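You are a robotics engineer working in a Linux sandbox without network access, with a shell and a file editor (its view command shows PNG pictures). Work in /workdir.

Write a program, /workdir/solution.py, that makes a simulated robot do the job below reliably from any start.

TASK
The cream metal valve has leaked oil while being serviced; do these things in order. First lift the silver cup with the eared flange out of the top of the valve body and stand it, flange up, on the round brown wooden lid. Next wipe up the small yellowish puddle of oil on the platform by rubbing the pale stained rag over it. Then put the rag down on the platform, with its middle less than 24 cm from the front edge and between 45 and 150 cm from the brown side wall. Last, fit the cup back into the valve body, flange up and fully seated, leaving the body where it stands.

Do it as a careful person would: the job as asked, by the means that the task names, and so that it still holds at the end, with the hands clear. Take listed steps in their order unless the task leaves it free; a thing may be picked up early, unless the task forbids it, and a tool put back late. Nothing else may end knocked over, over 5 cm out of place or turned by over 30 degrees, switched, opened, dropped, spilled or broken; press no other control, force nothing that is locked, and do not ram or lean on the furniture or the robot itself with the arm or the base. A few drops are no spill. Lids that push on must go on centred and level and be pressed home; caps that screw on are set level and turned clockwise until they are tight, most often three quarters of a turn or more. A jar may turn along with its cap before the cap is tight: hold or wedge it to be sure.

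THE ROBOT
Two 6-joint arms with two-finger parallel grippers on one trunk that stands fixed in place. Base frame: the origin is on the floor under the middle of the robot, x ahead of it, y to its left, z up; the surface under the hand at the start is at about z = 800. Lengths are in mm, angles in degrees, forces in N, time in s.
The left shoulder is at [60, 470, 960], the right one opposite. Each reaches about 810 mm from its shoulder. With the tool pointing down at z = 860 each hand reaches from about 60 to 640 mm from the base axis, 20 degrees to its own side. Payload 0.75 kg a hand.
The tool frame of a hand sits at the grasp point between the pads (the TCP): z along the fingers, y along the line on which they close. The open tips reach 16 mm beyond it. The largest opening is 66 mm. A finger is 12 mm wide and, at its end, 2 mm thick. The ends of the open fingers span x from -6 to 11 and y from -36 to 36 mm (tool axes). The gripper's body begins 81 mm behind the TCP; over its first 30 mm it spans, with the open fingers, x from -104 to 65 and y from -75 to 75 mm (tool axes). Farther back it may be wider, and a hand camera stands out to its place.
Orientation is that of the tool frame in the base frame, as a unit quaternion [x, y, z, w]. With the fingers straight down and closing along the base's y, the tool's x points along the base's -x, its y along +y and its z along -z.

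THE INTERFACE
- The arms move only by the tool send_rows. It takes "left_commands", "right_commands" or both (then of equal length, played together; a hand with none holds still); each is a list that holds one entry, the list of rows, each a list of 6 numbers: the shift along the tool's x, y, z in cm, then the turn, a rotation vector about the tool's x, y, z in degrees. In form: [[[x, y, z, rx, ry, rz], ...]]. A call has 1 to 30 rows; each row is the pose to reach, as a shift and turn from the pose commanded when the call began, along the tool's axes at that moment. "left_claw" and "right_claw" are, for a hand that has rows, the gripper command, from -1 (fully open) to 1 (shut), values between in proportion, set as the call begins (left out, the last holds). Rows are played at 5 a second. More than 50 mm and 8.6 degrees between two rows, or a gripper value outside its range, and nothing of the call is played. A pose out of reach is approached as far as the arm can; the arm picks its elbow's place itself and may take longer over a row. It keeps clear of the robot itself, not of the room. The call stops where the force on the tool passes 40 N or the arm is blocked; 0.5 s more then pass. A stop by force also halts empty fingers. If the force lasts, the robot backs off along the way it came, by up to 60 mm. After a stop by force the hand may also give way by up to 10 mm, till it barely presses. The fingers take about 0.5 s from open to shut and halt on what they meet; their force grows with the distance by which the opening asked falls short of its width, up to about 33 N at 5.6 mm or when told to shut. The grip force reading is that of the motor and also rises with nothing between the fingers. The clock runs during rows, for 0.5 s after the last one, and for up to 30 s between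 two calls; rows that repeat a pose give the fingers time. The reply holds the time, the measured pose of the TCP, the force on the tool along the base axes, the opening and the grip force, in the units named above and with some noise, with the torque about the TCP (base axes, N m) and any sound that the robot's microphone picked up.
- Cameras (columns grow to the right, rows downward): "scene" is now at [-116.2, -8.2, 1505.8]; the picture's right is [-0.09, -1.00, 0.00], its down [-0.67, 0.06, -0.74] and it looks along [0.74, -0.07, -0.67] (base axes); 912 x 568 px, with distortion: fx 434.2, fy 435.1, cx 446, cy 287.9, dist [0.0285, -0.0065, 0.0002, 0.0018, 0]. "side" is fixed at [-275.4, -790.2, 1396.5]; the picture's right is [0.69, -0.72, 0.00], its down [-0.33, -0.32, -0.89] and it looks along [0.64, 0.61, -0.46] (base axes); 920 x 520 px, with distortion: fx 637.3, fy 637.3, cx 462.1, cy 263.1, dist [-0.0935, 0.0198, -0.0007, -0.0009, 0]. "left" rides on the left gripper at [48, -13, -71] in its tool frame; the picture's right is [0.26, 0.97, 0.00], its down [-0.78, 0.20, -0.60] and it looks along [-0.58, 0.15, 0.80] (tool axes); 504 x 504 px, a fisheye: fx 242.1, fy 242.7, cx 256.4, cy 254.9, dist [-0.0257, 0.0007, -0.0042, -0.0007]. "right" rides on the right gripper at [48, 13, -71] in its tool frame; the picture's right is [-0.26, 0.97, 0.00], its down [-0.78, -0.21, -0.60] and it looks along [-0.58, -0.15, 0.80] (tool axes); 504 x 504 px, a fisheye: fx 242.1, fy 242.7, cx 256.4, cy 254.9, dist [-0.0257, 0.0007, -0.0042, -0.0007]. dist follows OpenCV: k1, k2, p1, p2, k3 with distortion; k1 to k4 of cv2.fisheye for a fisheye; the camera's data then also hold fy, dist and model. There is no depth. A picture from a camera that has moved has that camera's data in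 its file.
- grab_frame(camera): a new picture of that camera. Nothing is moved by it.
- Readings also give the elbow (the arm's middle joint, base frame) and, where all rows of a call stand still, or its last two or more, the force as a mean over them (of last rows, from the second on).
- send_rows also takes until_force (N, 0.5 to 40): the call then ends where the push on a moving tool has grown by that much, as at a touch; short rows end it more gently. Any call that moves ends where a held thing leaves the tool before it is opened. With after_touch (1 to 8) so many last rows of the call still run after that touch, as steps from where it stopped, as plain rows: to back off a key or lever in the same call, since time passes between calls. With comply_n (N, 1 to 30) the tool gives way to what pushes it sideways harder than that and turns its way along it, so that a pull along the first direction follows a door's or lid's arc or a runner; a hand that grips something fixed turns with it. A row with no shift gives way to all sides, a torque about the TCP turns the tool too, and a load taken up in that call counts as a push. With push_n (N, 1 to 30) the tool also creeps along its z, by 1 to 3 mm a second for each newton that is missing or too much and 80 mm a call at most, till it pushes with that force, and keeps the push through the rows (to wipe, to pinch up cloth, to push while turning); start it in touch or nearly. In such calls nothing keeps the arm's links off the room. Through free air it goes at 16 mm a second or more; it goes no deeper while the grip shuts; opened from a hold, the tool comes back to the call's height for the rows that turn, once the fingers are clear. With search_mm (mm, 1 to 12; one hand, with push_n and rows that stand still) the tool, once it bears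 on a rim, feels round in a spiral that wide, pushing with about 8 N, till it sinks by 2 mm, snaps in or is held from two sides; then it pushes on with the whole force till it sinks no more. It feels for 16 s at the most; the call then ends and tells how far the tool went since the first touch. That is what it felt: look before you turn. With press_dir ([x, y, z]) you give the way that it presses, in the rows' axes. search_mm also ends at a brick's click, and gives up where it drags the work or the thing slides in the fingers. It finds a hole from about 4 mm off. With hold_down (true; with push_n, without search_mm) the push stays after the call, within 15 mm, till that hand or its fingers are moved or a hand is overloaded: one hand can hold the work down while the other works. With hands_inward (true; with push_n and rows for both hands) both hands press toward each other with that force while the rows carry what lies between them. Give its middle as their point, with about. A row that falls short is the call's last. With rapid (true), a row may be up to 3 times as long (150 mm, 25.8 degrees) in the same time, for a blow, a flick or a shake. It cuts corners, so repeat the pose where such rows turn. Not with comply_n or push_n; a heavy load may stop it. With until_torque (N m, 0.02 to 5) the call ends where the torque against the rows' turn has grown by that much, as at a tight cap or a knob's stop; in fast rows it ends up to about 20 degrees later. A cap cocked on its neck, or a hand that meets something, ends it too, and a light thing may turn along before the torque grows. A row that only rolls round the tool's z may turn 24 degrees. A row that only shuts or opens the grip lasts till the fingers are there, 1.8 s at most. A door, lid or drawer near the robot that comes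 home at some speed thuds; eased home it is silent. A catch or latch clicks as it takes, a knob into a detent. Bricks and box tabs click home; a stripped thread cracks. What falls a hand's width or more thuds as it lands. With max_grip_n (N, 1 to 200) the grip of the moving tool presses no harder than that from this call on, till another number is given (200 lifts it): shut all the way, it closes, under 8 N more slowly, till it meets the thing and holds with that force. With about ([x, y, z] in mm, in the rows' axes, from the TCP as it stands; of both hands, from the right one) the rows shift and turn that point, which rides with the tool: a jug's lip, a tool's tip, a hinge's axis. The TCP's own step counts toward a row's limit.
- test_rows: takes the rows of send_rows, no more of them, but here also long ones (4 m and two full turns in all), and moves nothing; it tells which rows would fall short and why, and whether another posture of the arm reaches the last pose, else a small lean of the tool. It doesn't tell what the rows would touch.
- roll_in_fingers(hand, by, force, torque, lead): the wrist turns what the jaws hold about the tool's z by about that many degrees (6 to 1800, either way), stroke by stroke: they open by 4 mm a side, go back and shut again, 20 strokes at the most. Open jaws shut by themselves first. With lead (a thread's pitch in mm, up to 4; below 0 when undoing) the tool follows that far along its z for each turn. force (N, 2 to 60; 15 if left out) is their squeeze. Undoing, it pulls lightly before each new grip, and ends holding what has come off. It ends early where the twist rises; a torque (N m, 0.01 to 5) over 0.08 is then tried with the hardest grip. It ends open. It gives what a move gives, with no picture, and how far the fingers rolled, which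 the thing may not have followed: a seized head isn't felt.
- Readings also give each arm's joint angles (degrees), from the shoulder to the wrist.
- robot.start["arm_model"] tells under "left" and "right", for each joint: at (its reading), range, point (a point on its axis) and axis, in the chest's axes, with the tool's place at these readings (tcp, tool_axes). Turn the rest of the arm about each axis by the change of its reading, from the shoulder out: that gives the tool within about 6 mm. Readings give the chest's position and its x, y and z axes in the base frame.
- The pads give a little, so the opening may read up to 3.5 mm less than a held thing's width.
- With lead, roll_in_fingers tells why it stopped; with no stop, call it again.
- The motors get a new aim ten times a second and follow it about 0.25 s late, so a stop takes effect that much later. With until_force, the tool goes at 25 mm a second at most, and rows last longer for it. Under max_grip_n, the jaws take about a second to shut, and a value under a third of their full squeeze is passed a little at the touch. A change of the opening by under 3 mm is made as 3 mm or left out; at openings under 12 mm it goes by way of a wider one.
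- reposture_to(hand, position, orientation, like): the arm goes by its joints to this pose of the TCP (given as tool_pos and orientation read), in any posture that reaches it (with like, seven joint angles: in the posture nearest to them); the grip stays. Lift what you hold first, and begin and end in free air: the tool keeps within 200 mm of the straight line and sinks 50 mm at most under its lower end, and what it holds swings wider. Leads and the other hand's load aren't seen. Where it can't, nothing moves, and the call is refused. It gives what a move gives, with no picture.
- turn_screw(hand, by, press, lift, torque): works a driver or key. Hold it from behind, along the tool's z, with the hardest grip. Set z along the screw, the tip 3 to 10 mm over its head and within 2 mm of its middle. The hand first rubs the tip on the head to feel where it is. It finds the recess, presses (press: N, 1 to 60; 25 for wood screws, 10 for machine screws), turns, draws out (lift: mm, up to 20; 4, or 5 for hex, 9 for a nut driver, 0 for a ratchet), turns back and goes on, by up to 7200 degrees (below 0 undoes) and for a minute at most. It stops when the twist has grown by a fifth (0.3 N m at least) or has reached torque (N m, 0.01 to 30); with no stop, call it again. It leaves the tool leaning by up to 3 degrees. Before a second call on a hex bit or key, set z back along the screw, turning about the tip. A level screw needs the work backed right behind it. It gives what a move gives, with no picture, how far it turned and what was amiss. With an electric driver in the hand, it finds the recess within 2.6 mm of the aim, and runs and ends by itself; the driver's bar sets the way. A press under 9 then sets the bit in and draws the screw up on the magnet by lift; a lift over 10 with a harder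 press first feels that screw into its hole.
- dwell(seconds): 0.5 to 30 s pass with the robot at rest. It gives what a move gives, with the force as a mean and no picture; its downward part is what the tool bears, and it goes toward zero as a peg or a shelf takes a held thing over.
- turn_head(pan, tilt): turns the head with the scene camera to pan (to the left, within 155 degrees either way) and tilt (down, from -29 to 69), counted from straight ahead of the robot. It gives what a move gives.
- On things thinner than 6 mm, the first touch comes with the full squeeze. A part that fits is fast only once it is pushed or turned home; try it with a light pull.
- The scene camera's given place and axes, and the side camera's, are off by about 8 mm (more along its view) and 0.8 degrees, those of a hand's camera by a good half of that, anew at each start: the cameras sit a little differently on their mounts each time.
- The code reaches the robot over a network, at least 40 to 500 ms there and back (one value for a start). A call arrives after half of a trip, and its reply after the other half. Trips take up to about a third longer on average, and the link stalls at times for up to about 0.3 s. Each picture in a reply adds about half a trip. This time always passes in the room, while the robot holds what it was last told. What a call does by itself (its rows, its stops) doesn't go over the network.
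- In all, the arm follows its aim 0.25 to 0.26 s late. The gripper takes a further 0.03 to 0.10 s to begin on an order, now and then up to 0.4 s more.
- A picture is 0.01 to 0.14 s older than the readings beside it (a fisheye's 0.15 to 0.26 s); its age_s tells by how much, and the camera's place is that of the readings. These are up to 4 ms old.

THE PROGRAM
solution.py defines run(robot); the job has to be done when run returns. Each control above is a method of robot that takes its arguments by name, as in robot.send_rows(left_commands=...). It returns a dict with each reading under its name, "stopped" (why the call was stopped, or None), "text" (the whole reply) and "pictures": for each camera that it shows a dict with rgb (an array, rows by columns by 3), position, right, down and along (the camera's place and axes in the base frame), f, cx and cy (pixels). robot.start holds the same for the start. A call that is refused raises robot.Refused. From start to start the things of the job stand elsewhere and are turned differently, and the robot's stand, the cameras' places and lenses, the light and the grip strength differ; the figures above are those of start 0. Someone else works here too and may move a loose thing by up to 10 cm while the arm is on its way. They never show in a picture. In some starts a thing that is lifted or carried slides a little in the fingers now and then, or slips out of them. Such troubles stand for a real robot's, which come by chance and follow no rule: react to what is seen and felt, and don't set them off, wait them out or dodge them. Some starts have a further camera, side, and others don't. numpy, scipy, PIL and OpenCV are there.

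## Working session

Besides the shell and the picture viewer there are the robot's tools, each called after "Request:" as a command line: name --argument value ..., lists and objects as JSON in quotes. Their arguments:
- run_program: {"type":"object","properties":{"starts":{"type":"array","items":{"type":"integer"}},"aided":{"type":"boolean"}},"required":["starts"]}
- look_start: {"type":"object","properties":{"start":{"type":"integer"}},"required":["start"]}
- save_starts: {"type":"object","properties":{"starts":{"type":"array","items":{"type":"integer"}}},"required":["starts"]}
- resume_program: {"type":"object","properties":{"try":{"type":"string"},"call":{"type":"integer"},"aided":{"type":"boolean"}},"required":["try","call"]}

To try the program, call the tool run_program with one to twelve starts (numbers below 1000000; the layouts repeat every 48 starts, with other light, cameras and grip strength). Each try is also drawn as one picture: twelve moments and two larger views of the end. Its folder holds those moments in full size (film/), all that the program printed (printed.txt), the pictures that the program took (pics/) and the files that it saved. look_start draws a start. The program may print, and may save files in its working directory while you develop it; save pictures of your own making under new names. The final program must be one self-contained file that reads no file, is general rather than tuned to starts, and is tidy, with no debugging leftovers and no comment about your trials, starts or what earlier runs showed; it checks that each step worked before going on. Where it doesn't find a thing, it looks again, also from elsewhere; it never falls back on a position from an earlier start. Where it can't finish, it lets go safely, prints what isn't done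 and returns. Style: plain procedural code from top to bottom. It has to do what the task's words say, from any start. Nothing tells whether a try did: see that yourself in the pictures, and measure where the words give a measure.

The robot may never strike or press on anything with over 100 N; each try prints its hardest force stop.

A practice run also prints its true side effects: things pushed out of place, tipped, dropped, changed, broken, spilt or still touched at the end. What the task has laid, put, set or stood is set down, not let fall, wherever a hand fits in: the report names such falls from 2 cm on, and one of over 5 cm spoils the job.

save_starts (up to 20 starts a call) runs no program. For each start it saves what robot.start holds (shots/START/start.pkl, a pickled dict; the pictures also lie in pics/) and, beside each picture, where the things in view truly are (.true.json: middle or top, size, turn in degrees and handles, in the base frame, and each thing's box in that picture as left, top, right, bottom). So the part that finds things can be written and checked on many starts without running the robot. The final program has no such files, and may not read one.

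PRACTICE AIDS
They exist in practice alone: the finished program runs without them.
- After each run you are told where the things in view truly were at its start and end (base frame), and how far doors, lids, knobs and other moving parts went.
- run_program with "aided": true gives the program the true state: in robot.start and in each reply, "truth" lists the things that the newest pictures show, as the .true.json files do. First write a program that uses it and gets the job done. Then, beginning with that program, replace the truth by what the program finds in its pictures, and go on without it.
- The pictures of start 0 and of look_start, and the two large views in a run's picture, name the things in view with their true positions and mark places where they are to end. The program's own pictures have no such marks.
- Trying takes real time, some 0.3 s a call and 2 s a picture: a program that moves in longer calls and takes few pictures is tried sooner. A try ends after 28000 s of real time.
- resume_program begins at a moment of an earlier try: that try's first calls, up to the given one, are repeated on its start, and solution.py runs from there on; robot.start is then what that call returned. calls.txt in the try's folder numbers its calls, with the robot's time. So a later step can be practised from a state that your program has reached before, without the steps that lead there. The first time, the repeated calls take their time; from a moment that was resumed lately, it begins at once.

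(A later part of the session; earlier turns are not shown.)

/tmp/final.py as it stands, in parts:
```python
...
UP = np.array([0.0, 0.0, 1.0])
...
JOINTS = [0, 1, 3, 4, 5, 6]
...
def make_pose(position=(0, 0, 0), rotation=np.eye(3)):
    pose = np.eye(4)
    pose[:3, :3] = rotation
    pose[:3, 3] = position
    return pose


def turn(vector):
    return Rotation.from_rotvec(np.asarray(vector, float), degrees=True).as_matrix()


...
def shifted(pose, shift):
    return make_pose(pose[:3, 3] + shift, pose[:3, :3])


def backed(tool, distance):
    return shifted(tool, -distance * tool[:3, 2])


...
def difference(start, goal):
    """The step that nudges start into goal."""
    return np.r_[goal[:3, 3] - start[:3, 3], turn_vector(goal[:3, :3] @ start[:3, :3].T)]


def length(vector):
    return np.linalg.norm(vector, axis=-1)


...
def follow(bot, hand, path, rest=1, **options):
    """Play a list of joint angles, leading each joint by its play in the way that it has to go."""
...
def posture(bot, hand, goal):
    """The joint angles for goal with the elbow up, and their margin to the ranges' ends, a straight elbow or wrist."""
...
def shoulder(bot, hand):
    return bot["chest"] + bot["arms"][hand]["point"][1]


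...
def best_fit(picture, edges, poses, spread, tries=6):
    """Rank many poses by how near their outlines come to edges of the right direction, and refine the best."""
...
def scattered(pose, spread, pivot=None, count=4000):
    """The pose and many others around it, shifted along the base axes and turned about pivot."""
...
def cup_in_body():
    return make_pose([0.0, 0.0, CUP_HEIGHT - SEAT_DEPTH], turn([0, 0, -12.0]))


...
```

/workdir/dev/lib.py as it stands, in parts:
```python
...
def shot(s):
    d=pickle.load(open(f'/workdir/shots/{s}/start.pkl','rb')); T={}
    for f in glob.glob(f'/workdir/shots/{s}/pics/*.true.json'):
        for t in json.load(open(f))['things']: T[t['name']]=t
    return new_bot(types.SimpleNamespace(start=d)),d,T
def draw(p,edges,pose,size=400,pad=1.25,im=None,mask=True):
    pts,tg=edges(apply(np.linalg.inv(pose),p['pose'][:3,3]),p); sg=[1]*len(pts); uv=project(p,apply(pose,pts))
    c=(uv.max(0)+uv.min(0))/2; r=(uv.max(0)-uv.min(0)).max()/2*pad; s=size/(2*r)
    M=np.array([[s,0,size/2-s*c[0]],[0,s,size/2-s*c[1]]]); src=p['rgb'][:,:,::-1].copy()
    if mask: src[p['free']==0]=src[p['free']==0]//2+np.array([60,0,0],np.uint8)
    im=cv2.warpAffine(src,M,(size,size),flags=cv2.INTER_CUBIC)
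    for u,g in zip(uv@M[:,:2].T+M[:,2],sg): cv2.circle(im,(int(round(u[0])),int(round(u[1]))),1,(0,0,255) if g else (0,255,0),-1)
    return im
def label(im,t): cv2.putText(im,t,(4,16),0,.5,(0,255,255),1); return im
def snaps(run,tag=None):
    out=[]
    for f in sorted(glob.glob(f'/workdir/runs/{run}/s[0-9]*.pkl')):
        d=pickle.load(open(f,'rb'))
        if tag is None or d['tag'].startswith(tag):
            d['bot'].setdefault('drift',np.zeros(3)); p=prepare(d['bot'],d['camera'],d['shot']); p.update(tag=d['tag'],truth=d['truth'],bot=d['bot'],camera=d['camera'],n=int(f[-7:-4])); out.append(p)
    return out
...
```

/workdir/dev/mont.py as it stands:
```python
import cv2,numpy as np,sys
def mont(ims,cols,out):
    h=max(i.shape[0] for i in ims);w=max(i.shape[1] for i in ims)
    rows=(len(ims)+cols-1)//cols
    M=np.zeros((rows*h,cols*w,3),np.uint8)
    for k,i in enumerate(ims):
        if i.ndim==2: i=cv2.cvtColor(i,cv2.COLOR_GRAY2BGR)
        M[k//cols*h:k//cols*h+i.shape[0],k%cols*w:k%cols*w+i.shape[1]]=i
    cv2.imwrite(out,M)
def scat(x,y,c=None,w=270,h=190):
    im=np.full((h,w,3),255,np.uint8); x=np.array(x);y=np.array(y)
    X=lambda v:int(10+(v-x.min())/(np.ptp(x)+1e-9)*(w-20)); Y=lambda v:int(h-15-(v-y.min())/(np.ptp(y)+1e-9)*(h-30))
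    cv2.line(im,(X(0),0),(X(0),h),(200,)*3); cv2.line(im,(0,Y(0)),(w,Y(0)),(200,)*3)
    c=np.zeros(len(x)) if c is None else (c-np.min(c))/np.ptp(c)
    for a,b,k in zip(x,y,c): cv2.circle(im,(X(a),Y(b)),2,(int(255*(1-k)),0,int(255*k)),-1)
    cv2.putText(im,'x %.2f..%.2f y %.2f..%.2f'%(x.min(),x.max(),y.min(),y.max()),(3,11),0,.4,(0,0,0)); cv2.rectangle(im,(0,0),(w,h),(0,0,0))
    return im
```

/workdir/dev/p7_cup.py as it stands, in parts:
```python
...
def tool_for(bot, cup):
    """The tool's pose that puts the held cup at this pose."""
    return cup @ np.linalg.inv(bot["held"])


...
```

Request:
run_program --starts '[8,10,30,21,22,23,24,25]' --aided true

```text
start 8: the program ran to its end; ended at 479 s after 199 calls; force stops 0; side effects: none; picture: runs/026_start8/film.png
truly, at the start (base frame, mm): flanged cup middle [422.0, -137.0, 905.0], turned -96.0 degrees; wooden lid middle [402.0, 240.0, 819.0], turned 42.0 degrees; wiping rag middle [579.0, -328.0, 806.0], its own corners [[458.0, -244.0, 801.0], [508.0, -422.0, 801.0], [663.0, -464.0, 801.0], [610.0, -190.0, 801.0]], 78% lying open; platform front strip top [340.0, -200.0, 800.0], turned -90.0 degrees; valve body seat top [430.0, -137.0, 877.0], turned -84.0 degrees; valve body middle [422.0, -137.0, 841.0], turned -84.0 degrees; pale cotton waste middle [616.0, 374.0, 825.0]; flake of brake lining middle [548.0, 295.0, 801.0], turned -82.0 degrees; stone mortar middle [719.0, 640.0, 859.0], turned -90.0 degrees
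truly, at the end (base frame, mm): flanged cup middle [390.0, 445.0, 828.0], turned -56.0 degrees; wooden lid middle [402.0, 240.0, 819.0], turned 42.0 degrees; wiping rag middle [345.0, -487.0, 813.0], its own corners [[342.0, -560.0, 801.0], [371.0, -501.0, 802.0], [393.0, -471.0, 805.0], [350.0, -496.0, 801.0]], 20% lying open; platform front strip top [340.0, -200.0, 800.0], turned -90.0 degrees; valve body seat top [430.0, -137.0, 877.0], turned -85.0 degrees; wire brush middle [515.0, -650.0, 820.0], turned -86.0 degrees; flake of brake lining middle [548.0, 295.0, 801.0], turned -82.0 degrees; degreaser spray trigger middle [527.0, -816.0, 1025.0], turned to -0.0 degrees (shut 0.0, open 20.0); pale cotton waste middle [616.0, 374.0, 825.0]
truly, parts that move: degreaser spray trigger turns from 0 (shut) to 20 (open) degrees: -0 at the start, -0 to -0 on the way, -0 at the end
Stopped: the cup's place is out of reach
Not done: fitting the cup back.

start 10: the program ran to its end; ended at 478 s after 223 calls; force stops 0; side effects: none; picture: runs/026_start10/film.png
truly, at the start (base frame, mm): flanged cup middle [380.0, 23.0, 905.0], turned 15.0 degrees; wooden lid middle [362.0, 359.0, 819.0], turned 6.0 degrees; wiping rag middle [579.0, -178.0, 806.0], its own corners [[458.0, -94.0, 801.0], [508.0, -272.0, 801.0], [663.0, -314.0, 801.0], [610.0, -40.0, 801.0]], 78% lying open; platform front strip top [340.0, -50.0, 800.0], turned -90.0 degrees; valve body seat top [377.0, 30.0, 877.0], turned 26.0 degrees; valve body middle [380.0, 23.0, 841.0], turned 26.0 degrees
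truly, at the end (base frame, mm): flanged cup middle [380.0, 23.0, 905.0], turned 14.0 degrees; wooden lid middle [362.0, 359.0, 819.0], turned 6.0 degrees; wiping rag middle [333.0, -332.0, 812.0], its own corners [[290.0, -340.0, 801.0], [404.0, -355.0, 804.0], [353.0, -278.0, 802.0], [340.0, -348.0, 803.0]], 21% lying open; platform front strip top [340.0, -50.0, 800.0], turned -90.0 degrees; valve body seat top [377.0, 30.0, 877.0], turned 27.0 degrees; degreaser spray trigger middle [527.0, -666.0, 1025.0], turned to -0.0 degrees (shut 0.0, open 20.0); wire brush middle [515.0, -500.0, 820.0], turned -86.0 degrees; degreaser spray middle [540.0, -700.0, 935.0], turned -70.0 degrees; flake of brake lining middle [548.0, 445.0, 801.0], turned -82.0 degrees; nut middle [614.0, -515.0, 818.0], turned -50.0 degrees; pale cotton waste middle [616.0, 524.0, 825.0]; lid middle [670.0, -675.0, 953.0], turned 110.0 degrees; steel parts dish middle [640.0, -530.0, 821.0], turned -90.0 degrees; nut middle [640.0, -560.0, 818.0], turned -90.0 degrees
truly, parts that move: degreaser spray trigger turns from 0 (shut) to 20 (open) degrees: -0 at the start, -0 to -0 on the way, -0 at the end
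All done.

start 30: the program ran to its end; ended at 583 s after 232 calls; force stops 0; side effects: mortar lid was pushed out of place; picture: runs/026_start30/film.png
truly, at the start (base frame, mm): flanged cup middle [346.0, -90.0, 905.0], turned -32.0 degrees; wooden lid middle [279.0, 247.0, 819.0], turned -44.0 degrees; wiping rag middle [579.0, -328.0, 806.0], its own corners [[458.0, -243.0, 801.0], [508.0, -422.0, 801.0], [663.0, -464.0, 801.0], [610.0, -190.0, 801.0]], 78% lying open; platform front strip top [340.0, -200.0, 800.0], turned -90.0 degrees; valve body seat top [350.0, -82.0, 877.0], turned -20.0 degrees; valve body middle [346.0, -89.0, 841.0], turned -20.0 degrees
truly, at the end (base frame, mm): flanged cup middle [346.0, -90.0, 905.0], turned -34.0 degrees; wooden lid middle [287.0, 241.0, 819.0], turned 7.0 degrees; wiping rag middle [352.0, -482.0, 813.0], its own corners [[381.0, -543.0, 802.0], [367.0, -489.0, 800.0], [385.0, -446.0, 802.0], [348.0, -499.0, 804.0]], 22% lying open; platform front strip top [340.0, -200.0, 800.0], turned -90.0 degrees; valve body seat top [349.0, -83.0, 877.0], turned -22.0 degrees; wire brush middle [515.0, -650.0, 820.0], turned -86.0 degrees; flake of brake lining middle [548.0, 296.0, 801.0], turned -82.0 degrees; degreaser spray trigger middle [527.0, -816.0, 1025.0], turned to -0.0 degrees (shut 0.0, open 20.0); pale cotton waste middle [616.0, 374.0, 825.0]
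truly, parts that move: degreaser spray trigger turns from 0 (shut) to 20 (open) degrees: -0 at the start, -0 to -0 on the way, -0 at the end
All done.

start 21: the program ran to its end; ended at 819 s after 359 calls; force stops 0; side effects: none; picture: runs/026_start21/film.png
truly, at the start (base frame, mm): flanged cup middle [387.0, 15.0, 905.0], turned 39.0 degrees; wooden lid middle [362.0, 222.0, 819.0], turned 129.0 degrees; wiping rag middle [579.0, -278.0, 806.0], its own corners [[458.0, -193.0, 801.0], [508.0, -372.0, 801.0], [663.0, -414.0, 801.0], [610.0, -140.0, 801.0]], 78% lying open; platform front strip top [340.0, -150.0, 800.0], turned -90.0 degrees; valve body seat top [382.0, 21.0, 877.0], turned 51.0 degrees; valve body middle [387.0, 15.0, 841.0], turned 51.0 degrees
truly, at the end (base frame, mm): flanged cup middle [388.0, 16.0, 905.0], turned 39.0 degrees; wooden lid middle [362.0, 222.0, 819.0], turned 129.0 degrees; wiping rag middle [343.0, -437.0, 811.0], its own corners [[315.0, -526.0, 801.0], [353.0, -444.0, 805.0], [387.0, -418.0, 801.0], [349.0, -431.0, 804.0]], 29% lying open; platform front strip top [340.0, -150.0, 800.0], turned -90.0 degrees; valve body seat top [382.0, 21.0, 877.0], turned 51.0 degrees; degreaser spray trigger middle [527.0, -766.0, 1025.0], turned to -0.0 degrees (shut 0.0, open 20.0); wire brush middle [515.0, -600.0, 820.0], turned -86.0 degrees; flake of brake lining middle [548.0, 346.0, 801.0], turned -82.0 degrees; pale cotton waste middle [616.0, 424.0, 825.0]; plaster chip middle [576.0, 299.0, 802.0], turned -60.0 degrees
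truly, parts that move: degreaser spray trigger turns from 0 (shut) to 20 (open) degrees: -0 at the start, -0 to -0 on the way, -0 at the end
The cup has slid in the fingers.
The cup isn't between the fingers.
The cup isn't where it was.
The cup isn't where it was.
The cup isn't where it was.
All done.

start 22: the program ran to its end; ended at 414 s after 208 calls; force stops 0; side effects: none; picture: runs/026_start22/film.png
truly, at the start (base frame, mm): flanged cup middle [397.0, 15.0, 905.0], turned -96.0 degrees; wooden lid middle [413.0, 205.0, 819.0], turned -145.0 degrees; wiping rag middle [579.0, -278.0, 806.0], its own corners [[458.0, -194.0, 801.0], [508.0, -372.0, 801.0], [663.0, -414.0, 801.0], [610.0, -140.0, 801.0]], 78% lying open; platform front strip top [340.0, -150.0, 800.0], turned -90.0 degrees; valve body seat top [405.0, 15.0, 877.0], turned -85.0 degrees; valve body middle [397.0, 15.0, 841.0], turned -85.0 degrees
truly, at the end (base frame, mm): flanged cup middle [397.0, 15.0, 905.0], turned -97.0 degrees; wooden lid middle [413.0, 205.0, 819.0], turned -145.0 degrees; wiping rag middle [355.0, -432.0, 812.0], its own corners [[287.0, -502.0, 800.0], [382.0, -443.0, 800.0], [389.0, -401.0, 800.0], [357.0, -422.0, 804.0]], 26% lying open; platform front strip top [340.0, -150.0, 800.0], turned -90.0 degrees; valve body seat top [405.0, 15.0, 877.0], turned -85.0 degrees; degreaser spray trigger middle [527.0, -766.0, 1025.0], turned to -0.0 degrees (shut 0.0, open 20.0); wire brush middle [515.0, -600.0, 820.0], turned -86.0 degrees; flake of brake lining middle [548.0, 345.0, 801.0], turned -82.0 degrees; pale cotton waste middle [616.0, 424.0, 825.0]; plaster chip middle [576.0, 299.0, 802.0], turned -60.0 degrees
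truly, parts that move: degreaser spray trigger turns from 0 (shut) to 20 (open) degrees: -0 at the start, -0 to -0 on the way, -0 at the end
All done.

start 23: the program ran to its end; ended at 522 s after 227 calls; force stops 0; side effects: none; picture: runs/026_start23/film.png
truly, at the start (base frame, mm): flanged cup middle [455.0, -18.0, 905.0], turned 60.0 degrees; wooden lid middle [279.0, 268.0, 819.0], turned -106.0 degrees; wiping rag middle [579.0, -228.0, 806.0], its own corners [[458.0, -144.0, 801.0], [508.0, -322.0, 801.0], [663.0, -364.0, 801.0], [610.0, -90.0, 801.0]], 78% lying open; platform front strip top [340.0, -100.0, 800.0], turned -90.0 degrees; valve body seat top [447.0, -15.0, 877.0], turned 72.0 degrees; valve body middle [454.0, -18.0, 841.0], turned 72.0 degrees
truly, at the end (base frame, mm): flanged cup middle [454.0, -19.0, 905.0], turned 62.0 degrees; wooden lid middle [279.0, 268.0, 819.0], turned -106.0 degrees; wiping rag middle [337.0, -390.0, 812.0], its own corners [[262.0, -442.0, 803.0], [384.0, -407.0, 800.0], [399.0, -361.0, 802.0], [338.0, -389.0, 800.0]], 29% lying open; platform front strip top [340.0, -100.0, 800.0], turned -90.0 degrees; valve body seat top [448.0, -16.0, 877.0], turned 74.0 degrees; degreaser spray trigger middle [527.0, -716.0, 1025.0], turned to -0.0 degrees (shut 0.0, open 20.0); wire brush middle [515.0, -550.0, 820.0], turned -86.0 degrees; flake of brake lining middle [548.0, 395.0, 801.0], turned -82.0 degrees; degreaser spray middle [540.0, -750.0, 935.0], turned -70.0 degrees; pale cotton waste middle [616.0, 474.0, 825.0]; nut middle [614.0, -565.0, 818.0], turned -50.0 degrees
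truly, parts that move: degreaser spray trigger turns from 0 (shut) to 20 (open) degrees: -0 at the start, -0 to -0 on the way, -0 at the end
All done.

start 24: the program ran to its end; ended at 433 s after 216 calls; force stops 0; side effects: none; picture: runs/026_start24/film.png
truly, at the start (base frame, mm): flanged cup middle [379.0, 9.0, 905.0], turned 72.0 degrees; wooden lid middle [454.0, 185.0, 819.0], turned -47.0 degrees; wiping rag middle [579.0, -328.0, 806.0], its own corners [[458.0, -244.0, 801.0], [508.0, -422.0, 801.0], [663.0, -464.0, 801.0], [610.0, -190.0, 801.0]], 78% lying open; platform front strip top [340.0, -200.0, 800.0], turned -90.0 degrees; valve body seat top [371.0, 10.0, 877.0], turned 84.0 degrees; valve body middle [378.0, 8.0, 841.0], turned 84.0 degrees; flake of brake lining middle [548.0, 295.0, 801.0], turned -82.0 degrees; oily cotton waste middle [639.0, 173.0, 819.0]
truly, at the end (base frame, mm): flanged cup middle [379.0, 7.0, 905.0], turned 73.0 degrees; wooden lid middle [454.0, 185.0, 819.0], turned -47.0 degrees; wiping rag middle [339.0, -484.0, 813.0], its own corners [[360.0, -527.0, 801.0], [362.0, -485.0, 804.0], [379.0, -447.0, 800.0], [346.0, -483.0, 800.0]], 20% lying open; platform front strip top [340.0, -200.0, 800.0], turned -90.0 degrees; valve body seat top [372.0, 9.0, 877.0], turned 84.0 degrees; flake of brake lining middle [548.0, 295.0, 801.0], turned -82.0 degrees; wire brush middle [515.0, -650.0, 820.0], turned -86.0 degrees; degreaser spray trigger middle [527.0, -816.0, 1025.0], turned to -0.0 degrees (shut 0.0, open 20.0); pale cotton waste middle [616.0, 374.0, 825.0]; plaster chip middle [576.0, 249.0, 802.0], turned -60.0 degrees
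truly, parts that move: degreaser spray trigger turns from 0 (shut) to 20 (open) degrees: -0 at the start, -0 to -0 on the way, -0 at the end
All done.

start 25: the program ran to its end; ended at 498 s after 215 calls; force stops 0; side effects: none; picture: runs/026_start25/film.png
truly, at the start (base frame, mm): flanged cup middle [321.0, 36.0, 905.0], turned 4.0 degrees; wooden lid middle [399.0, 226.0, 819.0], turned -43.0 degrees; wiping rag middle [579.0, -228.0, 806.0], its own corners [[458.0, -143.0, 801.0], [508.0, -322.0, 801.0], [663.0, -364.0, 801.0], [610.0, -90.0, 801.0]], 78% lying open; platform front strip top [340.0, -100.0, 800.0], turned -90.0 degrees; valve body seat top [320.0, 44.0, 877.0], turned 16.0 degrees; valve body middle [321.0, 36.0, 841.0], turned 16.0 degrees
truly, at the end (base frame, mm): flanged cup middle [322.0, 35.0, 905.0], turned 3.0 degrees; wooden lid middle [399.0, 226.0, 819.0], turned -43.0 degrees; wiping rag middle [334.0, -380.0, 812.0], its own corners [[390.0, -431.0, 801.0], [337.0, -402.0, 800.0], [381.0, -337.0, 806.0], [286.0, -379.0, 802.0]], 22% lying open; platform front strip top [340.0, -100.0, 800.0], turned -90.0 degrees; valve body seat top [320.0, 43.0, 877.0], turned 15.0 degrees; degreaser spray trigger middle [527.0, -716.0, 1025.0], turned to -0.0 degrees (shut 0.0, open 20.0); wire brush middle [515.0, -550.0, 820.0], turned -86.0 degrees; flake of brake lining middle [548.0, 396.0, 801.0], turned -82.0 degrees; degreaser spray middle [540.0, -750.0, 935.0], turned -70.0 degrees; plaster chip middle [576.0, 349.0, 802.0], turned -60.0 degrees; pale cotton waste middle [616.0, 474.0, 825.0]; nut middle [614.0, -565.0, 818.0], turned -50.0 degrees; steel parts dish middle [640.0, -580.0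, 821.0], turned -90.0 degrees
truly, parts that move: degreaser spray trigger turns from 0 (shut) to 20 (open) degrees: -0 at the start, -0 to -0 on the way, -0 at the end
All done.
```

```bash
cd /workdir/dev; python3 brief.py 026; echo; grep -v -E "rub|outline" ../runs/026_start8/log.txt | tail -45 | cut -c1-220
```

```text
10 s0.73 | _lid 90/1/-0 e89 h0.68 t27..28 d23..22 r29 s0.67 =[2.5, -2.1, 0.7] ragop3.1 oil0 lies135/1268 | body 90/1/-0 e122 h0.65 t28..29 d21..21 r31 s0.75 touch1 =[1.9, 0.2, 0.6]
21 s0.85 | _lid 90/0/0 e88 MISHAP@21(cup has slid in) h0.82 t47..47 d9..9 r34 s0.86 =[221.0, -38.4, 0.3] | _lid 52/1/0 e141 T0@384,446,828 STOP@27(e129 left-tool) MISHAP@27(cup isn't between the) h0.69 t13..13 d24..24 r33 s0.54 =[271.3, -38.0, 1.4] | _lid 129/1/10 e140 T0@366,494,828 MISHAP@30(cup isn't where it) s0.49 =[268.8, -36.0, 6.3] | _lid 90/1/-0 e135 T0@366,494,828 MISHAP@33(cup isn't where it) s0.50 =[268.0, -36.6, 7.0] | _lid 90/1/-0 e135 T0@366,494,828 MISHAP@36(cup isn't where it) s0.48 =[271.5, -38.2, 0.7] | _lid 90/1/-0 e111 T0@366,494,828 h0.69 t29..29 d22..22 r32 s0.79 =[2.9, -0.5, 0.7] ragop2.9 oil0 lies128/1274 | body 90/1/-0 e87 h0.65 t27..27 d23..23 r31 s0.79 touch1 =[1.1, 0.3, 0.3]
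22 s0.84 | _lid -90/0/0 e70 h0.74 t12..11 d23..23 r31 s0.81 =[4.4, -0.4, 0.6] ragop3.4 oil0 lies133/1264 | body -90/0/0 e108 h0.78 t12..12 d23..23 r32 s0.83 touch1 =[2.3, 0.2, 0.1]
23 s0.84 | _lid 90/0/20 e71 h0.79 t27..27 d23..22 r32 s0.86 =[15.1, 0.0, 0.7] ragop2.8 oil0 lies123/1298 | body 90/0/20 e152 h0.83 t28..28 d22..22 r32 s0.88 touch3 =[2.3, -0.3, 0.1]
24 s0.87 | _lid 52/1/0 e74 h0.68 t13..14 d24..24 r34 s0.75 =[4.5, -0.2, 0.6] ragop3.1 oil0 lies134/1280 | body 52/0/-0 e103 h0.79 t13..12 d22..22 r31 s0.86 touch2 =[2.0, 0.4, 0.3]
25 s0.86 | _lid 90/1/-0 e98 h0.74 t34..38 d13..12 r35 s0.78 =[2.6, 0.1, 0.7] ragop2.9 oil0 lies133/1288 | body 129/1/0 e118 h0.80 t13..14 d23..22 r32 s0.87 touch1 =[1.5, 0.3, 0.3]
30 s0.86 | _lid 90/1/-30 e79 h0.70 t30..31 d20..21 r30 s0.82 =[5.4, -1.4, 0.3] ragop3.3 oil0 lies144/1264 | body 90/1/-20 e144 h0.78 t29..29 d20..20 r31 s0.79 touch1 =[1.0, -0.6, 0.4]
8 s0.64 | _lid -90/0/30 e48 h0.79 t14..14 d25..22 r35 s0.82 =[3.0, 1.2, 0.6] ragop2.8 oil0 lies134/1264 | body -90/0/30 e131 h0.82 t13..13 d21..21 r34 s0.86

  1 t  8 camera left 0.87 [ 4.3 -1.  -1.3  0.1 -0.   0.2]
  3 t 21 camera right 0.94 [ 1.   0.2  2.5 -0.2  0.3  0.4]
  5 t 30   sight 0.91 [ 420.5 -138.8  934.1] [-4.8  5.2  2.   0.5  1.4 -0.9]
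  6 t 38   sight 0.92 [ 426.4 -140.4  931.9] [-0.9  0.5 -0.2 -0.   0.2  0.1]
  7 t 49   sight 0.90 [ 427.7 -138.5  933.4] [ 0.8  0.3  1.3  0.5 -0.3  0.2]
  8 t 56   sight 0.92 [ 425.6 -138.3  933.1] [0.4 1.1 1.  0.8 0.1 0.4]
  9 t 76   sight 0.64 [ 420.6 -144.1  932.6] [-3.6 -3.7  0.5  0.  -2.9  1.1]
 10 t 90   sight 0.78 [ 422.7 -133.6  931.4] [ 3.   2.4 -0.7  0.5 -0.5  0.4]
 11 t101   sight 0.87 [ 418.3 -137.3  934.1] [ 0.1 -2.8  2.  -0.4  0.  -0.4]
 12 t108   sight 0.88 [ 422.3 -138.1  933.7] [ 1.7 -0.9  1.6 -0.6 -0.5  0.1]
 12 t108 bias 8 miss 2.6 {'left': array([-1.1, -0.3,  0.1,  1.9,  1.3, -0.4]), 'right': array([ 0.8, -0.5,  1.2, -1.2, -1.4, -0.5])} [ 420.9 -137.3  932.1] drift [-4.4  6.7 -0.   0.2 -0.3  0.5]
 17 t128 wall 772.0 210.0 [ 378. -252.  800.]
 17 t128 pick set_on_lid [-90.    0.   30.  -15.5  20.4  31.9   0. ] [ 61.   48.3  48.1   0.1  48.  138.4] 11.766238130221671 TRUE [ 422. -137.  905.] tilt 7
 18 t150   sight 0.84 [ 422.2 -137.4  933.1] [ 1.3 -0.   1.  -0.5 -0.4  0.1]
 19 t157   sight 0.84 [ 421.7 -137.   932.8] [-0.5  0.3 -0.3  0.1 -0.   0.1]
 20 t164   sight 0.82 [ 421.5 -137.   932.5] [-0.3  0.1 -0.3  0.1 -0.1 -0.2]
 20 t164   at grip [-0.7  0.5 -0.2  0.1 -0.2 -0.2]
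 21 t176   held 0.81 8.5 [ 420.2 -131.3  968.9] [-100.3    0.    21.4  -14.3   24.8   34.8   -5.1]
 22 t187   held 0.79 8.5 [432.1 304.3 938.1] [-99.9   0.   21.2 -14.3  21.3  33.6  -5.2]
 22 t187   lid seen [414. 244. 838.] [402. 242. 838.]
 23 t194   held 0.83 8.5 [403.  240.1 921.8] [-99.9   0.   21.1 -14.3  21.6  33.3  -5.3]
 23 t194   down 14 [-0.3 -1.3 15.4]
 23 t194   down 6 [ 0.1 -0.1  4.5]
 23 t194   down 0 [ 1.3 -0.3  1.3]
 23 t194   down -5 [ 1.3 -0.8  0.3]
 24 t222   sight 0.88 [402.3 239.3 895.2] [-0.9 -2.1  0.6  1.   0.4 -1.4]
 25 t227 on lid? [3.  1.2 0.6] [400. 238. 838.]
 26 t233 puddle [ 378. -252.  800.] 5520 [ 379.9 -251. ]
 29 t249 rag [ 572. -328.] 31940 (array([ 585. , -326.8]), 18620)
 29 t249   pinch F[-5.3 -1.7  7.8] op65.8/0  [ 572.5 -326.9  800.7]
 29 t249   lifted F[ 0.2 -0.6 -8.8] op2.8/30 
 30 t385 oil left 0
 31 t392 rag lies [ 344.2 -491.6] 134.21461219124285 1263.6271613360664
 31 t392 pick set_in_body [-90.    0.   30.  -15.5  20.4  31.9   0. ] [ 24.9   1.7 131.2  46.5  28.9  72.4] 18.918306913790133 TRUE [402. 239. 866.] tilt 0
 32 t411   sight 0.89 [403.9 241.5 895.9] [ 1.5  2.2  0.7 -0.1 -0.1  0. ]
 33 t418   sight 0.87 [404.2 241.1 896.1] [ 0.3 -0.4  0.2 -0.3 -0.4  0.1]
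 34 t424   sight 0.86 [403.3 241.5 895.2] [-0.9  0.4 -0.8 -0.1  0.2 -0. ]
 34 t424   at grip [1.1 0.6 0.1 0.1 0.2 0.1]
 35 t435   held 0.82 8.7 [407.  248.4 928.6] [-100.7    0.    22.5  -13.3   20.7   34.3   -4.7]
 35 t435   down 40 [ 0.6  0.2 40. ]
 35 t435   down 30 [ 0.6  0.1 30.1]
 35 t435   down 20 [-1.  -0.7 19.4]
 35 t435   down 10 [ 0.6 -0.2 11. ]
 35 t435   down 0 [ 1.6 -0.4  2.1]
 35 t435   down -10 [ 5.8 -0.7 -0.7]
```

```bash
cd /workdir/dev; cat t1.py; python3 - <<'E'
from lib import *
last=None
for f in sorted(glob.glob('/workdir/runs/026_start30/s[0-9]*.pkl')):
    d=pickle.load(open(f,'rb')); t=d['truth'].get('wooden lid')
    if t and (t['centre'],t['yaw'])!=last: last=(t['centre'],t['yaw']); print(f[-7:-4],d['camera'],d['tag'],d['bot']['read']['time'],last)
E
grep -v -E "rub|outline" ../runs/026_start30/log.txt | sed -n 10,80p | cut -c1-200
```

```text
from lib import *
import sys
S=snaps(sys.argv[1])
for p in S[int(sys.argv[2]):int(sys.argv[3])]:
    T=p['truth']; r=p['bot']['read']
    def g(n):
        t=T.get(n)
        return '-' if t is None else '%s y%.0f'%(np.round(t.get('middle',t.get('centre',t.get('top')))),t.get('yaw',0))
    print(p['n'],'%.0f'%r['time'],p['tag'][:22],g('flanged cup'),g('valve body'),[g(n) for n in T if 'lid' in n],np.round(r['left_contact_force']),np.round(r['left_joint angles']))
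000 left calibrate_cameras/run 10.9 ([279.0, 247.0, 819.0], -44.0)
023 left look_at_held_cup/poise 208.6 ([287.0, 241.0, 819.0], 7.0)
 12 t109   sight 0.92 [352.5 -89.6 933.1] [-0.1 -2.2  1.  -0.5 -0.1  0. ]
 12 t109 bias 8 miss 3.0 {'left': array([-0.5,  0.1,  0.4, -0.5,  0.4,  1.8]), 'right': array([-0.3, -0.5,  0.8,  2.5, -2.4, -1.4])} [351.4 -86.6 932.1] drift [-1.6 -0.5 -0.1 -0.1 -0.4 -1.2]
 17 t130 wall 792.0 212.0 [ 382. -244.  800.]
 17 t130 pick set_on_lid [ 90.    1.  -30.  -27.5  20.4  30.7  -0. ] [  59.1   30.3   78.9    4.    36.  -148.9] 25.60248744716213 TRUE [346. -90. 905.] tilt 7
 18 t152   sight 0.85 [351.9 -86.3 932.6] [ 0.5  0.3  0.5  0.2 -0.3  0. ]
 19 t159   sight 0.84 [351.3 -86.2 932.7] [-0.6  0.1  0.1 -0.   0.   0.3]
 20 t165   sight 0.82 [351.2 -86.5 932.5] [-0.2 -0.3 -0.1 -0.   0.  -0.2]
 20 t165   at grip [-0.2  0.1  0.   0.1 -0.   0.2]
 21 t177   held 0.86 13.5 [344.8 -89.3 965.1] [ 98.7   1.  -23.9 -29.8  19.9  30.2   4.7]
 22 t186   held 0.79 13.5 [221.3 216.9 939.3] [ 98.7   1.  -24.2 -29.9  19.9  30.1   4.5]
 22 t186   lid seen [280. 256. 838.] [280. 252. 838.]
 23 t209   held 0.78 12.0 [283.5 250.7 917.8] [102.7   1.   -3.8 -30.9  20.4  30.2  -0.5]
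 24 t212   held 0.79 12.0 [282.9 250.8 916.9] [102.7   1.   -3.8 -30.9  20.1  30.3  -0.5]
 25 t253   held 0.70 12.0 [260.5 292.8 945.7] [102.9   1.   -3.9 -30.7  20.9  30.2  -0.6]
 25 t253   lid seen [280. 252. 838.] [288. 252. 838.]
 26 t260   held 0.73 12.0 [287.9 251.1 920.6] [103.    1.   -3.9 -30.7  20.6  30.1  -0.3]
 26 t260   down 14 [-0.8 -1.1 14. ]
 26 t260   down 6 [ 1.  -0.3  4.7]
 26 t260   down 0 [0.5 0.2 0.7]
 26 t260   down -5 [ 0.7 -0.3 -3. ]
 26 t260   down -10 [ 2.3 -1.6 -3.7]
 27 t296   sight 0.91 [290.8 250.1 892.6] [ 0.6 -0.4  1.9  0.5  0.7 -0.6]
 28 t301 on lid? [ 5.4 -1.4  0.3] [286. 248. 838.]
 29 t306 puddle [ 382. -244.  800.] 4272 [ 387.1 -248. ]
 32 t324 rag [ 580. -322.] 32088 (array([ 593.7, -324.1]), 18280)
 32 t324   pinch F[5.8 1.8 8.2] op66.0/0  [ 579.9 -321.3  802. ]
 32 t324   lifted F[-0.8 -0.7 -8.6] op3.3/5 
 33 t456 oil left 0
 34 t464 rag lies [ 356.5 -472.2] 144.45431456132485 1264.2122491000373
 34 t464 pick set_in_body [ 90.    1.  -20.  -27.5  21.1  30.8   0. ] [ 19.   -7.5 143.5  52.2  37.  136.7] 26.99675314360752 TRUE [289. 242. 866.] tilt 0
 35 t484   sight 0.86 [290.  249.7 890.6] [-0.8 -0.4 -2.   0.6 -0.1  0.4]
 36 t491   sight 0.84 [289.8 249.5 891.1] [-0.2 -0.2  0.5  0.   0.3 -0.5]
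 37 t497   sight 0.79 [289.6 249.4 891.5] [-0.2 -0.1  0.4 -0.1 -0.  -0.1]
 37 t497   at grip [ 0.7  0.7  0.4 -0.3  0.1 -0.1]
 38 t508   held 0.80 12.9 [289.4 249.3 923.1] [ 91.9   1.  -18.6 -29.   20.1  30.8   1.3]
 39 t534   held 0.78 12.9 [310.9 -88.7 981.6] [ 91.8   1.  -18.5 -29.2  19.9  30.2   1.5]
 39 t534   body 0.83 seen 0.83 [354.5 -81.  884.9] [ 0.8  0.2 -0.   0.  -0.1 -2.2]
 40 t540   held 0.82 12.9 [351.7 -88.2 957.2] [ 92.    1.  -18.4 -29.4  19.7  30.2   1.8]
 40 t540   touch 1 [-1.2  0.7 -7.6] [-0.   0.9 -6. ]
 41 t574   sight 0.87 [351.3 -85.8 931.6] [-0.6  0.7  0.3  0.3 -0.3 -0.2]
 41 t574 seated? [ 1.  -0.6  0.4] TRUE [346. -90. 905.] tilt 7
```

```bash
cd /workdir/dev; python3 - <<'E'
from lib import *
F=np.loadtxt('/workdir/runs/026_start30/follow.txt')
k=[i for i,r in enumerate(F) if r[0]==0 and 5<r[2]<20][:22]
for i in k: print(i,F[i,2],np.round(F[i,3:9]),np.round(F[i,15:21]),np.round(F[i,-3:]+[60,470,960]))
b=pickle.load(open('/workdir/runs/026_start30/s022.pkl','rb'))['bot']
print(np.array(b['arms']['left']['range'])[JOINTS])
E
```

```text
27 13.5 [  59.   30.   79.    3.   36. -148.] [  59.   30.   78.    3.   37. -148.] [361. -50. 932.]
28 13.5 [  59.   30.   78.    3.   37. -148.] [  59.   30.   78.    3.   38. -148.] [360. -50. 933.]
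29 13.5 [  59.   30.   78.    3.   38. -148.] [  60.   29.   75.    3.   41. -147.] [359. -54. 961.]
30 13.5 [  60.   29.   75.    3.   41. -147.] [  60.   28.   75.    3.   42. -147.] [358. -54. 969.]
31 13.5 [  60.   28.   75.    3.   42. -147.] [  46.  -37.  147.   19.   33. -155.] [224. 252. 979.]
32 13.5 [  46.  -37.  147.   19.   33. -155.] [  45.  -30.  152.   26.   25. -163.] [225. 254. 932.]
33 13.5 [  45.  -30.  152.   26.   25. -163.] [ 40. -29. 152.  30.  26. -69.] [237. 262. 928.]
34 12.0 [ 40. -29. 152.  30.  26. -69.] [ 30. -25. 150.  40.  28.  89.] [269. 280. 926.]
35 12.0 [ 30. -25. 150.  40.  28.  89.] [ 26. -24. 150.  46.  28. 164.] [282. 289. 923.]
36 12.0 [ 26. -24. 150.  46.  28. 164.] [ 26. -21. 151.  50.  25. 160.] [282. 289. 910.]
37 12.0 [ 26. -21. 152.  50.  25. 160.] [ 24. -25. 150.  46.  30.  59.] [282. 292. 930.]
38 12.0 [ 24. -25. 150.  46.  30.  59.] [  26.  -28.  146.   37.   35. -108.] [280. 289. 954.]
39 12.0 [  26.  -28.  146.   37.   35. -108.] [  27.  -30.  144.   30.   37. -174.] [279. 287. 969.]
40 12.0 [  27.  -30.  144.   30.   37. -174.] [ 23. -28. 142.  30.  46. -81.] [276. 300. 965.]
41 12.0 [ 23. -28. 142.  30.  46. -81.] [ 15. -26. 138.  33.  59.  81.] [267. 319. 968.]
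42 12.0 [ 15. -26. 138.  33.  59.  81.] [ 10. -23. 137.  34.  66. 166.] [263. 330. 965.]
43 12.0 [ 10. -23. 137.  34.  66. 166.] [ 10. -20. 140.  36.  61. 162.] [263. 331. 939.]
44 12.0 [ 10. -20. 141.  36.  61. 162.] [ 18. -10. 135.  38.  55. 164.] [292. 290. 924.]
45 12.0 [ 18. -10. 135.  38.  55. 164.] [ 18.  -9. 136.  39.  52. 162.] [292. 289. 914.]
46 12.0 [ 18.  -9. 136.  39.  52. 162.] [ 18.  -7. 137.  41.  50. 159.] [291. 289. 901.]
47 12.0 [ 18.  -7. 137.  41.  50. 159.] [ 18.  -5. 138.  42.  49. 157.] [293. 290. 891.]
48 12.0 [ 18.  -5. 138.  42.  49. 157.] [ 18.  -5. 138.  42.  48. 157.] [292. 290. 887.]
[[-175.  175.]
 [-104.   70.]
 [   2.  178.]
 [-175.  175.]
 [-105.  126.]
 [-175.  175.]]
```

```bash
cd /workdir/dev; cat > t17.py <<'E'
from lib import *
R=[]
for s in range(36):
    b,d,T=shot(s); v=np.array(T['flanged cup']['centre']); l=np.array(T['wooden lid']['centre']); ys=T['platform front strip']['top'][1]
    L_,R_=shoulder(b,'left'),shoulder(b,'right')
    R.append([s,ys,*v[:2],v[1]-ys,T['flanged cup']['yaw'],*l[:2],l[1]-ys,length((v-L_)[:2]),length((l-L_)[:2]),length((v-R_)[:2]),length((l-R_)[:2]),b['chest'][2]])
R=np.array(R); print(np.round(R[np.argsort(-R[:,9])]).astype(int)[:14]); print(R.min(0).round(),R.max(0).round())
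p=snaps('026_start8')[35]; b=p['bot']; d=pickle.load(open('/workdir/runs/026_start8/s035.pkl','rb')); th=d['things']
cup,sh=best_fit(p,cup_edges,scattered(p['tool']@b['held'],[5,5,5,15,15,15],p['tool'][:3,3]),[20]*6); b['held']=np.linalg.inv(p['tool'])@cup
for spin in range(-180,180,30):
    t=tool_for(b,th['body']@cup_in_body()@make_pose(rotation=turn([0,0,spin])))
    print(spin,[ (np.round(posture(b,'left',q)[0][[2,4,5]]),round(posture(b,'left',q)[1])) for q in (t,shifted(t,35*UP),backed(t,60))])
E
python3 t17.py
```

```text
[[   8 -200  422 -137   63  -96  402  240  440  707  412  492  788  960]
 [  19 -200  444  -61  139   33  295  269  469  655  309  561  775  960]
 [  17 -150  474  -31  119   88  328  342  492  650  297  603  855  960]
 [  27 -200  416  -63  137  131  406  270  470  641  400  541  817  960]
 [  35 -200  411  -60  140   77  290  291  491  636  292  540  795  960]
 [  30 -200  346  -90  110  -32  279  247  447  629  312  476  750  960]
 [  23 -100  455  -18   82   60  279  268  368  628  298  600  770  960]
 [  13 -150  470    1  151   87  436  227  377  623  448  624  792  960]
 [  28 -150  418  -35  115   91  348  279  429  619  346  564  803  960]
 [  12 -100  450   -1   99  153  318  394  494  612  269  610  902  960]
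 [   9 -200  407  -29  171  142  407  229  429  608  423  561  780  960]
 [   6 -150  399  -34  116  161  282  118  268  607  416  552  628  960]
 [   3 -150  389  -17  133    1  459  219  369  588  471  560  796  960]
 [  14 -200  466   45  245   76  308  215  415  588  356  656  728  960]]
[   0. -200.  284. -137.   63. -167.  262.  118.  237.  414.  269.  476.  628.  960.] [ 35. -50. 474. 144. 308. 163. 459. 394. 494. 707. 486. 712. 902. 960.]
-180 [(array([ 20., 113., -48.]), -199), (array([ 20., 114., -49.]), -206), (array([ 20., 115., -48.]), -230)]
-150 [(array([ 20., 113., -22.]), -188), (array([ 20., 115., -22.]), -194), (array([ 20., 116., -22.]), -219)]
-120 [(array([ 20., 111.,   6.]), -159), (array([ 20., 113.,   6.]), -166), (array([ 20., 113.,   5.]), -187)]
-90 [(array([ 20., 103.,  34.]), -114), (array([ 20., 106.,  35.]), -122), (array([ 20., 107.,  33.]), -135)]
-60 [(array([20., 92., 63.]), -60), (array([20., 94., 64.]), -68), (array([20., 97., 63.]), -69)]
-30 [(array([20., 80., 94.]), -15), (array([20., 82., 95.]), -24), (array([20., 85., 94.]), -13)]
0 [(array([ 26.,  68., 129.]), 2), (array([ 20.,  74., 129.]), -5), (array([ 39.,  68., 129.]), 7)]
30 [(array([ 20.,  71., 167.]), -11), (array([ 20.,  73., 166.]), -18), (array([ 22.,  75., 167.]), 0)]
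60 [(array([  20.,   77., -160.]), -51), (array([  20.,   80., -162.]), -59), (array([  20.,   83., -160.]), -47)]
90 [(array([  20.,   89., -131.]), -108), (array([  20.,   91., -132.]), -116), (array([  20.,   94., -130.]), -115)]
120 [(array([  20.,  100., -103.]), -160), (array([  20.,  102., -104.]), -167), (array([  20.,  104., -102.]), -178)]
150 [(array([ 20., 108., -76.]), -191), (array([ 20., 110., -76.]), -198), (array([ 20., 111., -74.]), -217)]
```

```bash
cd /workdir/dev; grep -v -E "rub|down" ../runs/026_start21/log.txt | awk '$1>=26 && $1<=42' | cut -c1-190; cat > t16.py <<'E'
from lib import *
ims=[]
S=snaps('026_start21')
for n in (28,30,31,33,34,36,37,38):
    p=S[n]; t=p['truth']['flanged cup']
    if p['camera']=='scene': continue
    c=make_pose(np.array(t['centre'])+28*UP,turn([0,0,t['yaw']])); out=[]
    for w in (0,0.3,0.7):
        q={**p,'reversed_weight':w}
        cup,sh=best_fit(q,cup_edges,scattered(c,[12,12,8,7,7,10]),[20]*6)
        out.append('%.2f %s'%(sh,np.round(difference(c,cup),1)))
        if w==0.7: ims.append(label(draw(p,cup_edges,cup,330),'%d'%(n)))
    print(n,*out)
mont(ims[:6],3,'m.png')
E
python3 t16.py
```

```text
 26 t284   sight 0.73 [380.1 445.7 855.4] [-0.2 -0.1 -0.   0.2 -0.   0.2]
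 26 t284   at grip [ 0.6  0.5 -1.2  0.2  0.1 -0.4]
 27 t295   held 0.69 8.5 [381.6 443.9 889.9] [ 53.1   1.    0.5 -13.2  23.8  32.6   0.7]
 27 t295   STOPPED [  -3.7  -17.6  128.8    9.3   57.2 -130.6] [3.7, -0.1, 3.3] stopped in row 5 (left hand): the held thing left the tool; the commanded pose is now the measured one
 27 t295 MISHAP The cup isn't between the fingers.
 28 t319   sight 0.54 [365.7 497.9 856. ] [-13.3  51.3   0.5  -0.7   1.5  23.1]
 29 t328 on lid? [271.3 -38.    1.4] [368. 226. 838.]
 29 t328 pick set_on_lid [129.    1.   10.  -14.   21.8  32.1   0. ] [  7.9  -3.  140.  -19.   32.2  -0.5] 22.211241850838235 TRUE [366. 494. 828.] tilt 0
 30 t340   sight 0.49 [366.6 498.6 855.8] [ 0.8  0.6 -0.2 -0.5  1.1 -0.2]
 30 t340 MISHAP The cup isn't where it was.
 31 t358   sight 0.54 [366.9 500.1 857.7] [ 1.2  2.2  1.7 -3.2  3.7 37.4]
 32 t368 on lid? [268.8 -36.    6.3] [368. 226. 838.]
 32 t368 pick set_on_lid [ 90.    1.   -0.  -27.5  22.5  30.8  -0. ] [ 15.4   2.  134.6 -30.6  45.   13.7] 35.010861168434076 TRUE [366. 494. 828.] tilt 0
 33 t381   sight 0.50 [366.8 500.  857.7] [-0.1 -0.1  0.   0.9  1.6  2.1]
 33 t381 MISHAP The cup isn't where it was.
 34 t400   sight 0.55 [366.8 500.2 857. ] [-0.1  0.1 -0.7 -0.9 -0.1  0.4]
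 35 t410 on lid? [268.  -36.6   7. ] [368. 226. 838.]
 35 t410 pick set_on_lid [ 90.    1.   -0.  -27.5  22.5  30.8  -0. ] [ 14.9   1.8 134.6 -29.7  44.5  13. ] 34.517606967962024 TRUE [366. 494. 828.] tilt 0
 36 t424   sight 0.48 [366.8 499.7 857.9] [-0.1 -0.5  0.9  2.   1.4  1.3]
 36 t424 MISHAP The cup isn't where it was.
 37 t442   sight 0.52 [367.  500.9 856.6] [ 0.1  0.7 -0.4 -0.1  0.3 -0.2]
 38 t451   find 7.3 (array([363.8, 497.5, 830.6]), 2)
 39 t456   sight 0.92 [365.5 498.1 855.8] [ 1.6 -0.2 -2.8  0.8 -0.  -0.3]
 40 t461 on lid? [271.5 -38.2   0.7] [370. 226. 838.]
 40 t461 pick set_on_lid [ 90.    1.   -0.  -27.5  22.5  30.8  -0. ] [-23.   20.4 110.8  20.1  71.3 123.2] 39.93909447040068 TRUE [366. 494. 828.] tilt 0
 41 t481   sight 0.88 [367.3 497.  856. ] [ 1.8 -1.1  0.2  0.6 -0.  -0. ]
 42 t487   sight 0.84 [367.3 496.7 855.8] [-0.1 -0.3 -0.1  0.2  0.1 -0. ]
28 0.94 [-0.5  3.7  0.2 -0.5  0.7  0.6] 0.94 [-0.5  3.7  0.2 -0.5  0.7  0.6] 0.94 [-0.5  3.7  0.2 -0.5  0.7  0.6]
30 0.85 [-0.   4.3 -0.4 -0.3  0.5  0.4] 0.85 [-0.   4.3 -0.4 -0.3  0.5  0.4] 0.85 [-0.   4.3 -0.4 -0.3  0.5  0.4]
31 0.92 [-0.2  3.7 -0.3 -0.5  0.5  0.5] 0.92 [-0.2  3.7 -0.3 -0.5  0.5  0.5] 0.92 [-0.2  3.7 -0.3 -0.5  0.5  0.5]
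33 0.88 [-0.1  4.3  0.2 -0.3  0.5  0.5] 0.88 [-0.1  4.3  0.2 -0.3  0.5  0.5] 0.88 [-0.1  4.3  0.2 -0.3  0.5  0.5]
34 0.93 [-0.3  3.3 -0.3 -0.6  0.5  0.5] 0.93 [-0.3  3.3 -0.3 -0.6  0.5  0.5] 0.93 [-0.3  3.3 -0.3 -0.6  0.5  0.5]
36 0.86 [ 0.1  4.3 -0.  -0.3  0.4  0.3] 0.87 [ 0.1  4.3 -0.  -0.3  0.4  0.3] 0.87 [ 0.1  4.3 -0.  -0.3  0.4  0.2]
37 0.93 [-0.3  4.  -0.3 -0.5  0.5  0.4] 0.93 [-0.3  4.  -0.3 -0.5  0.5  0.4] 0.93 [-0.3  4.  -0.3 -0.5  0.5  0.4]
```

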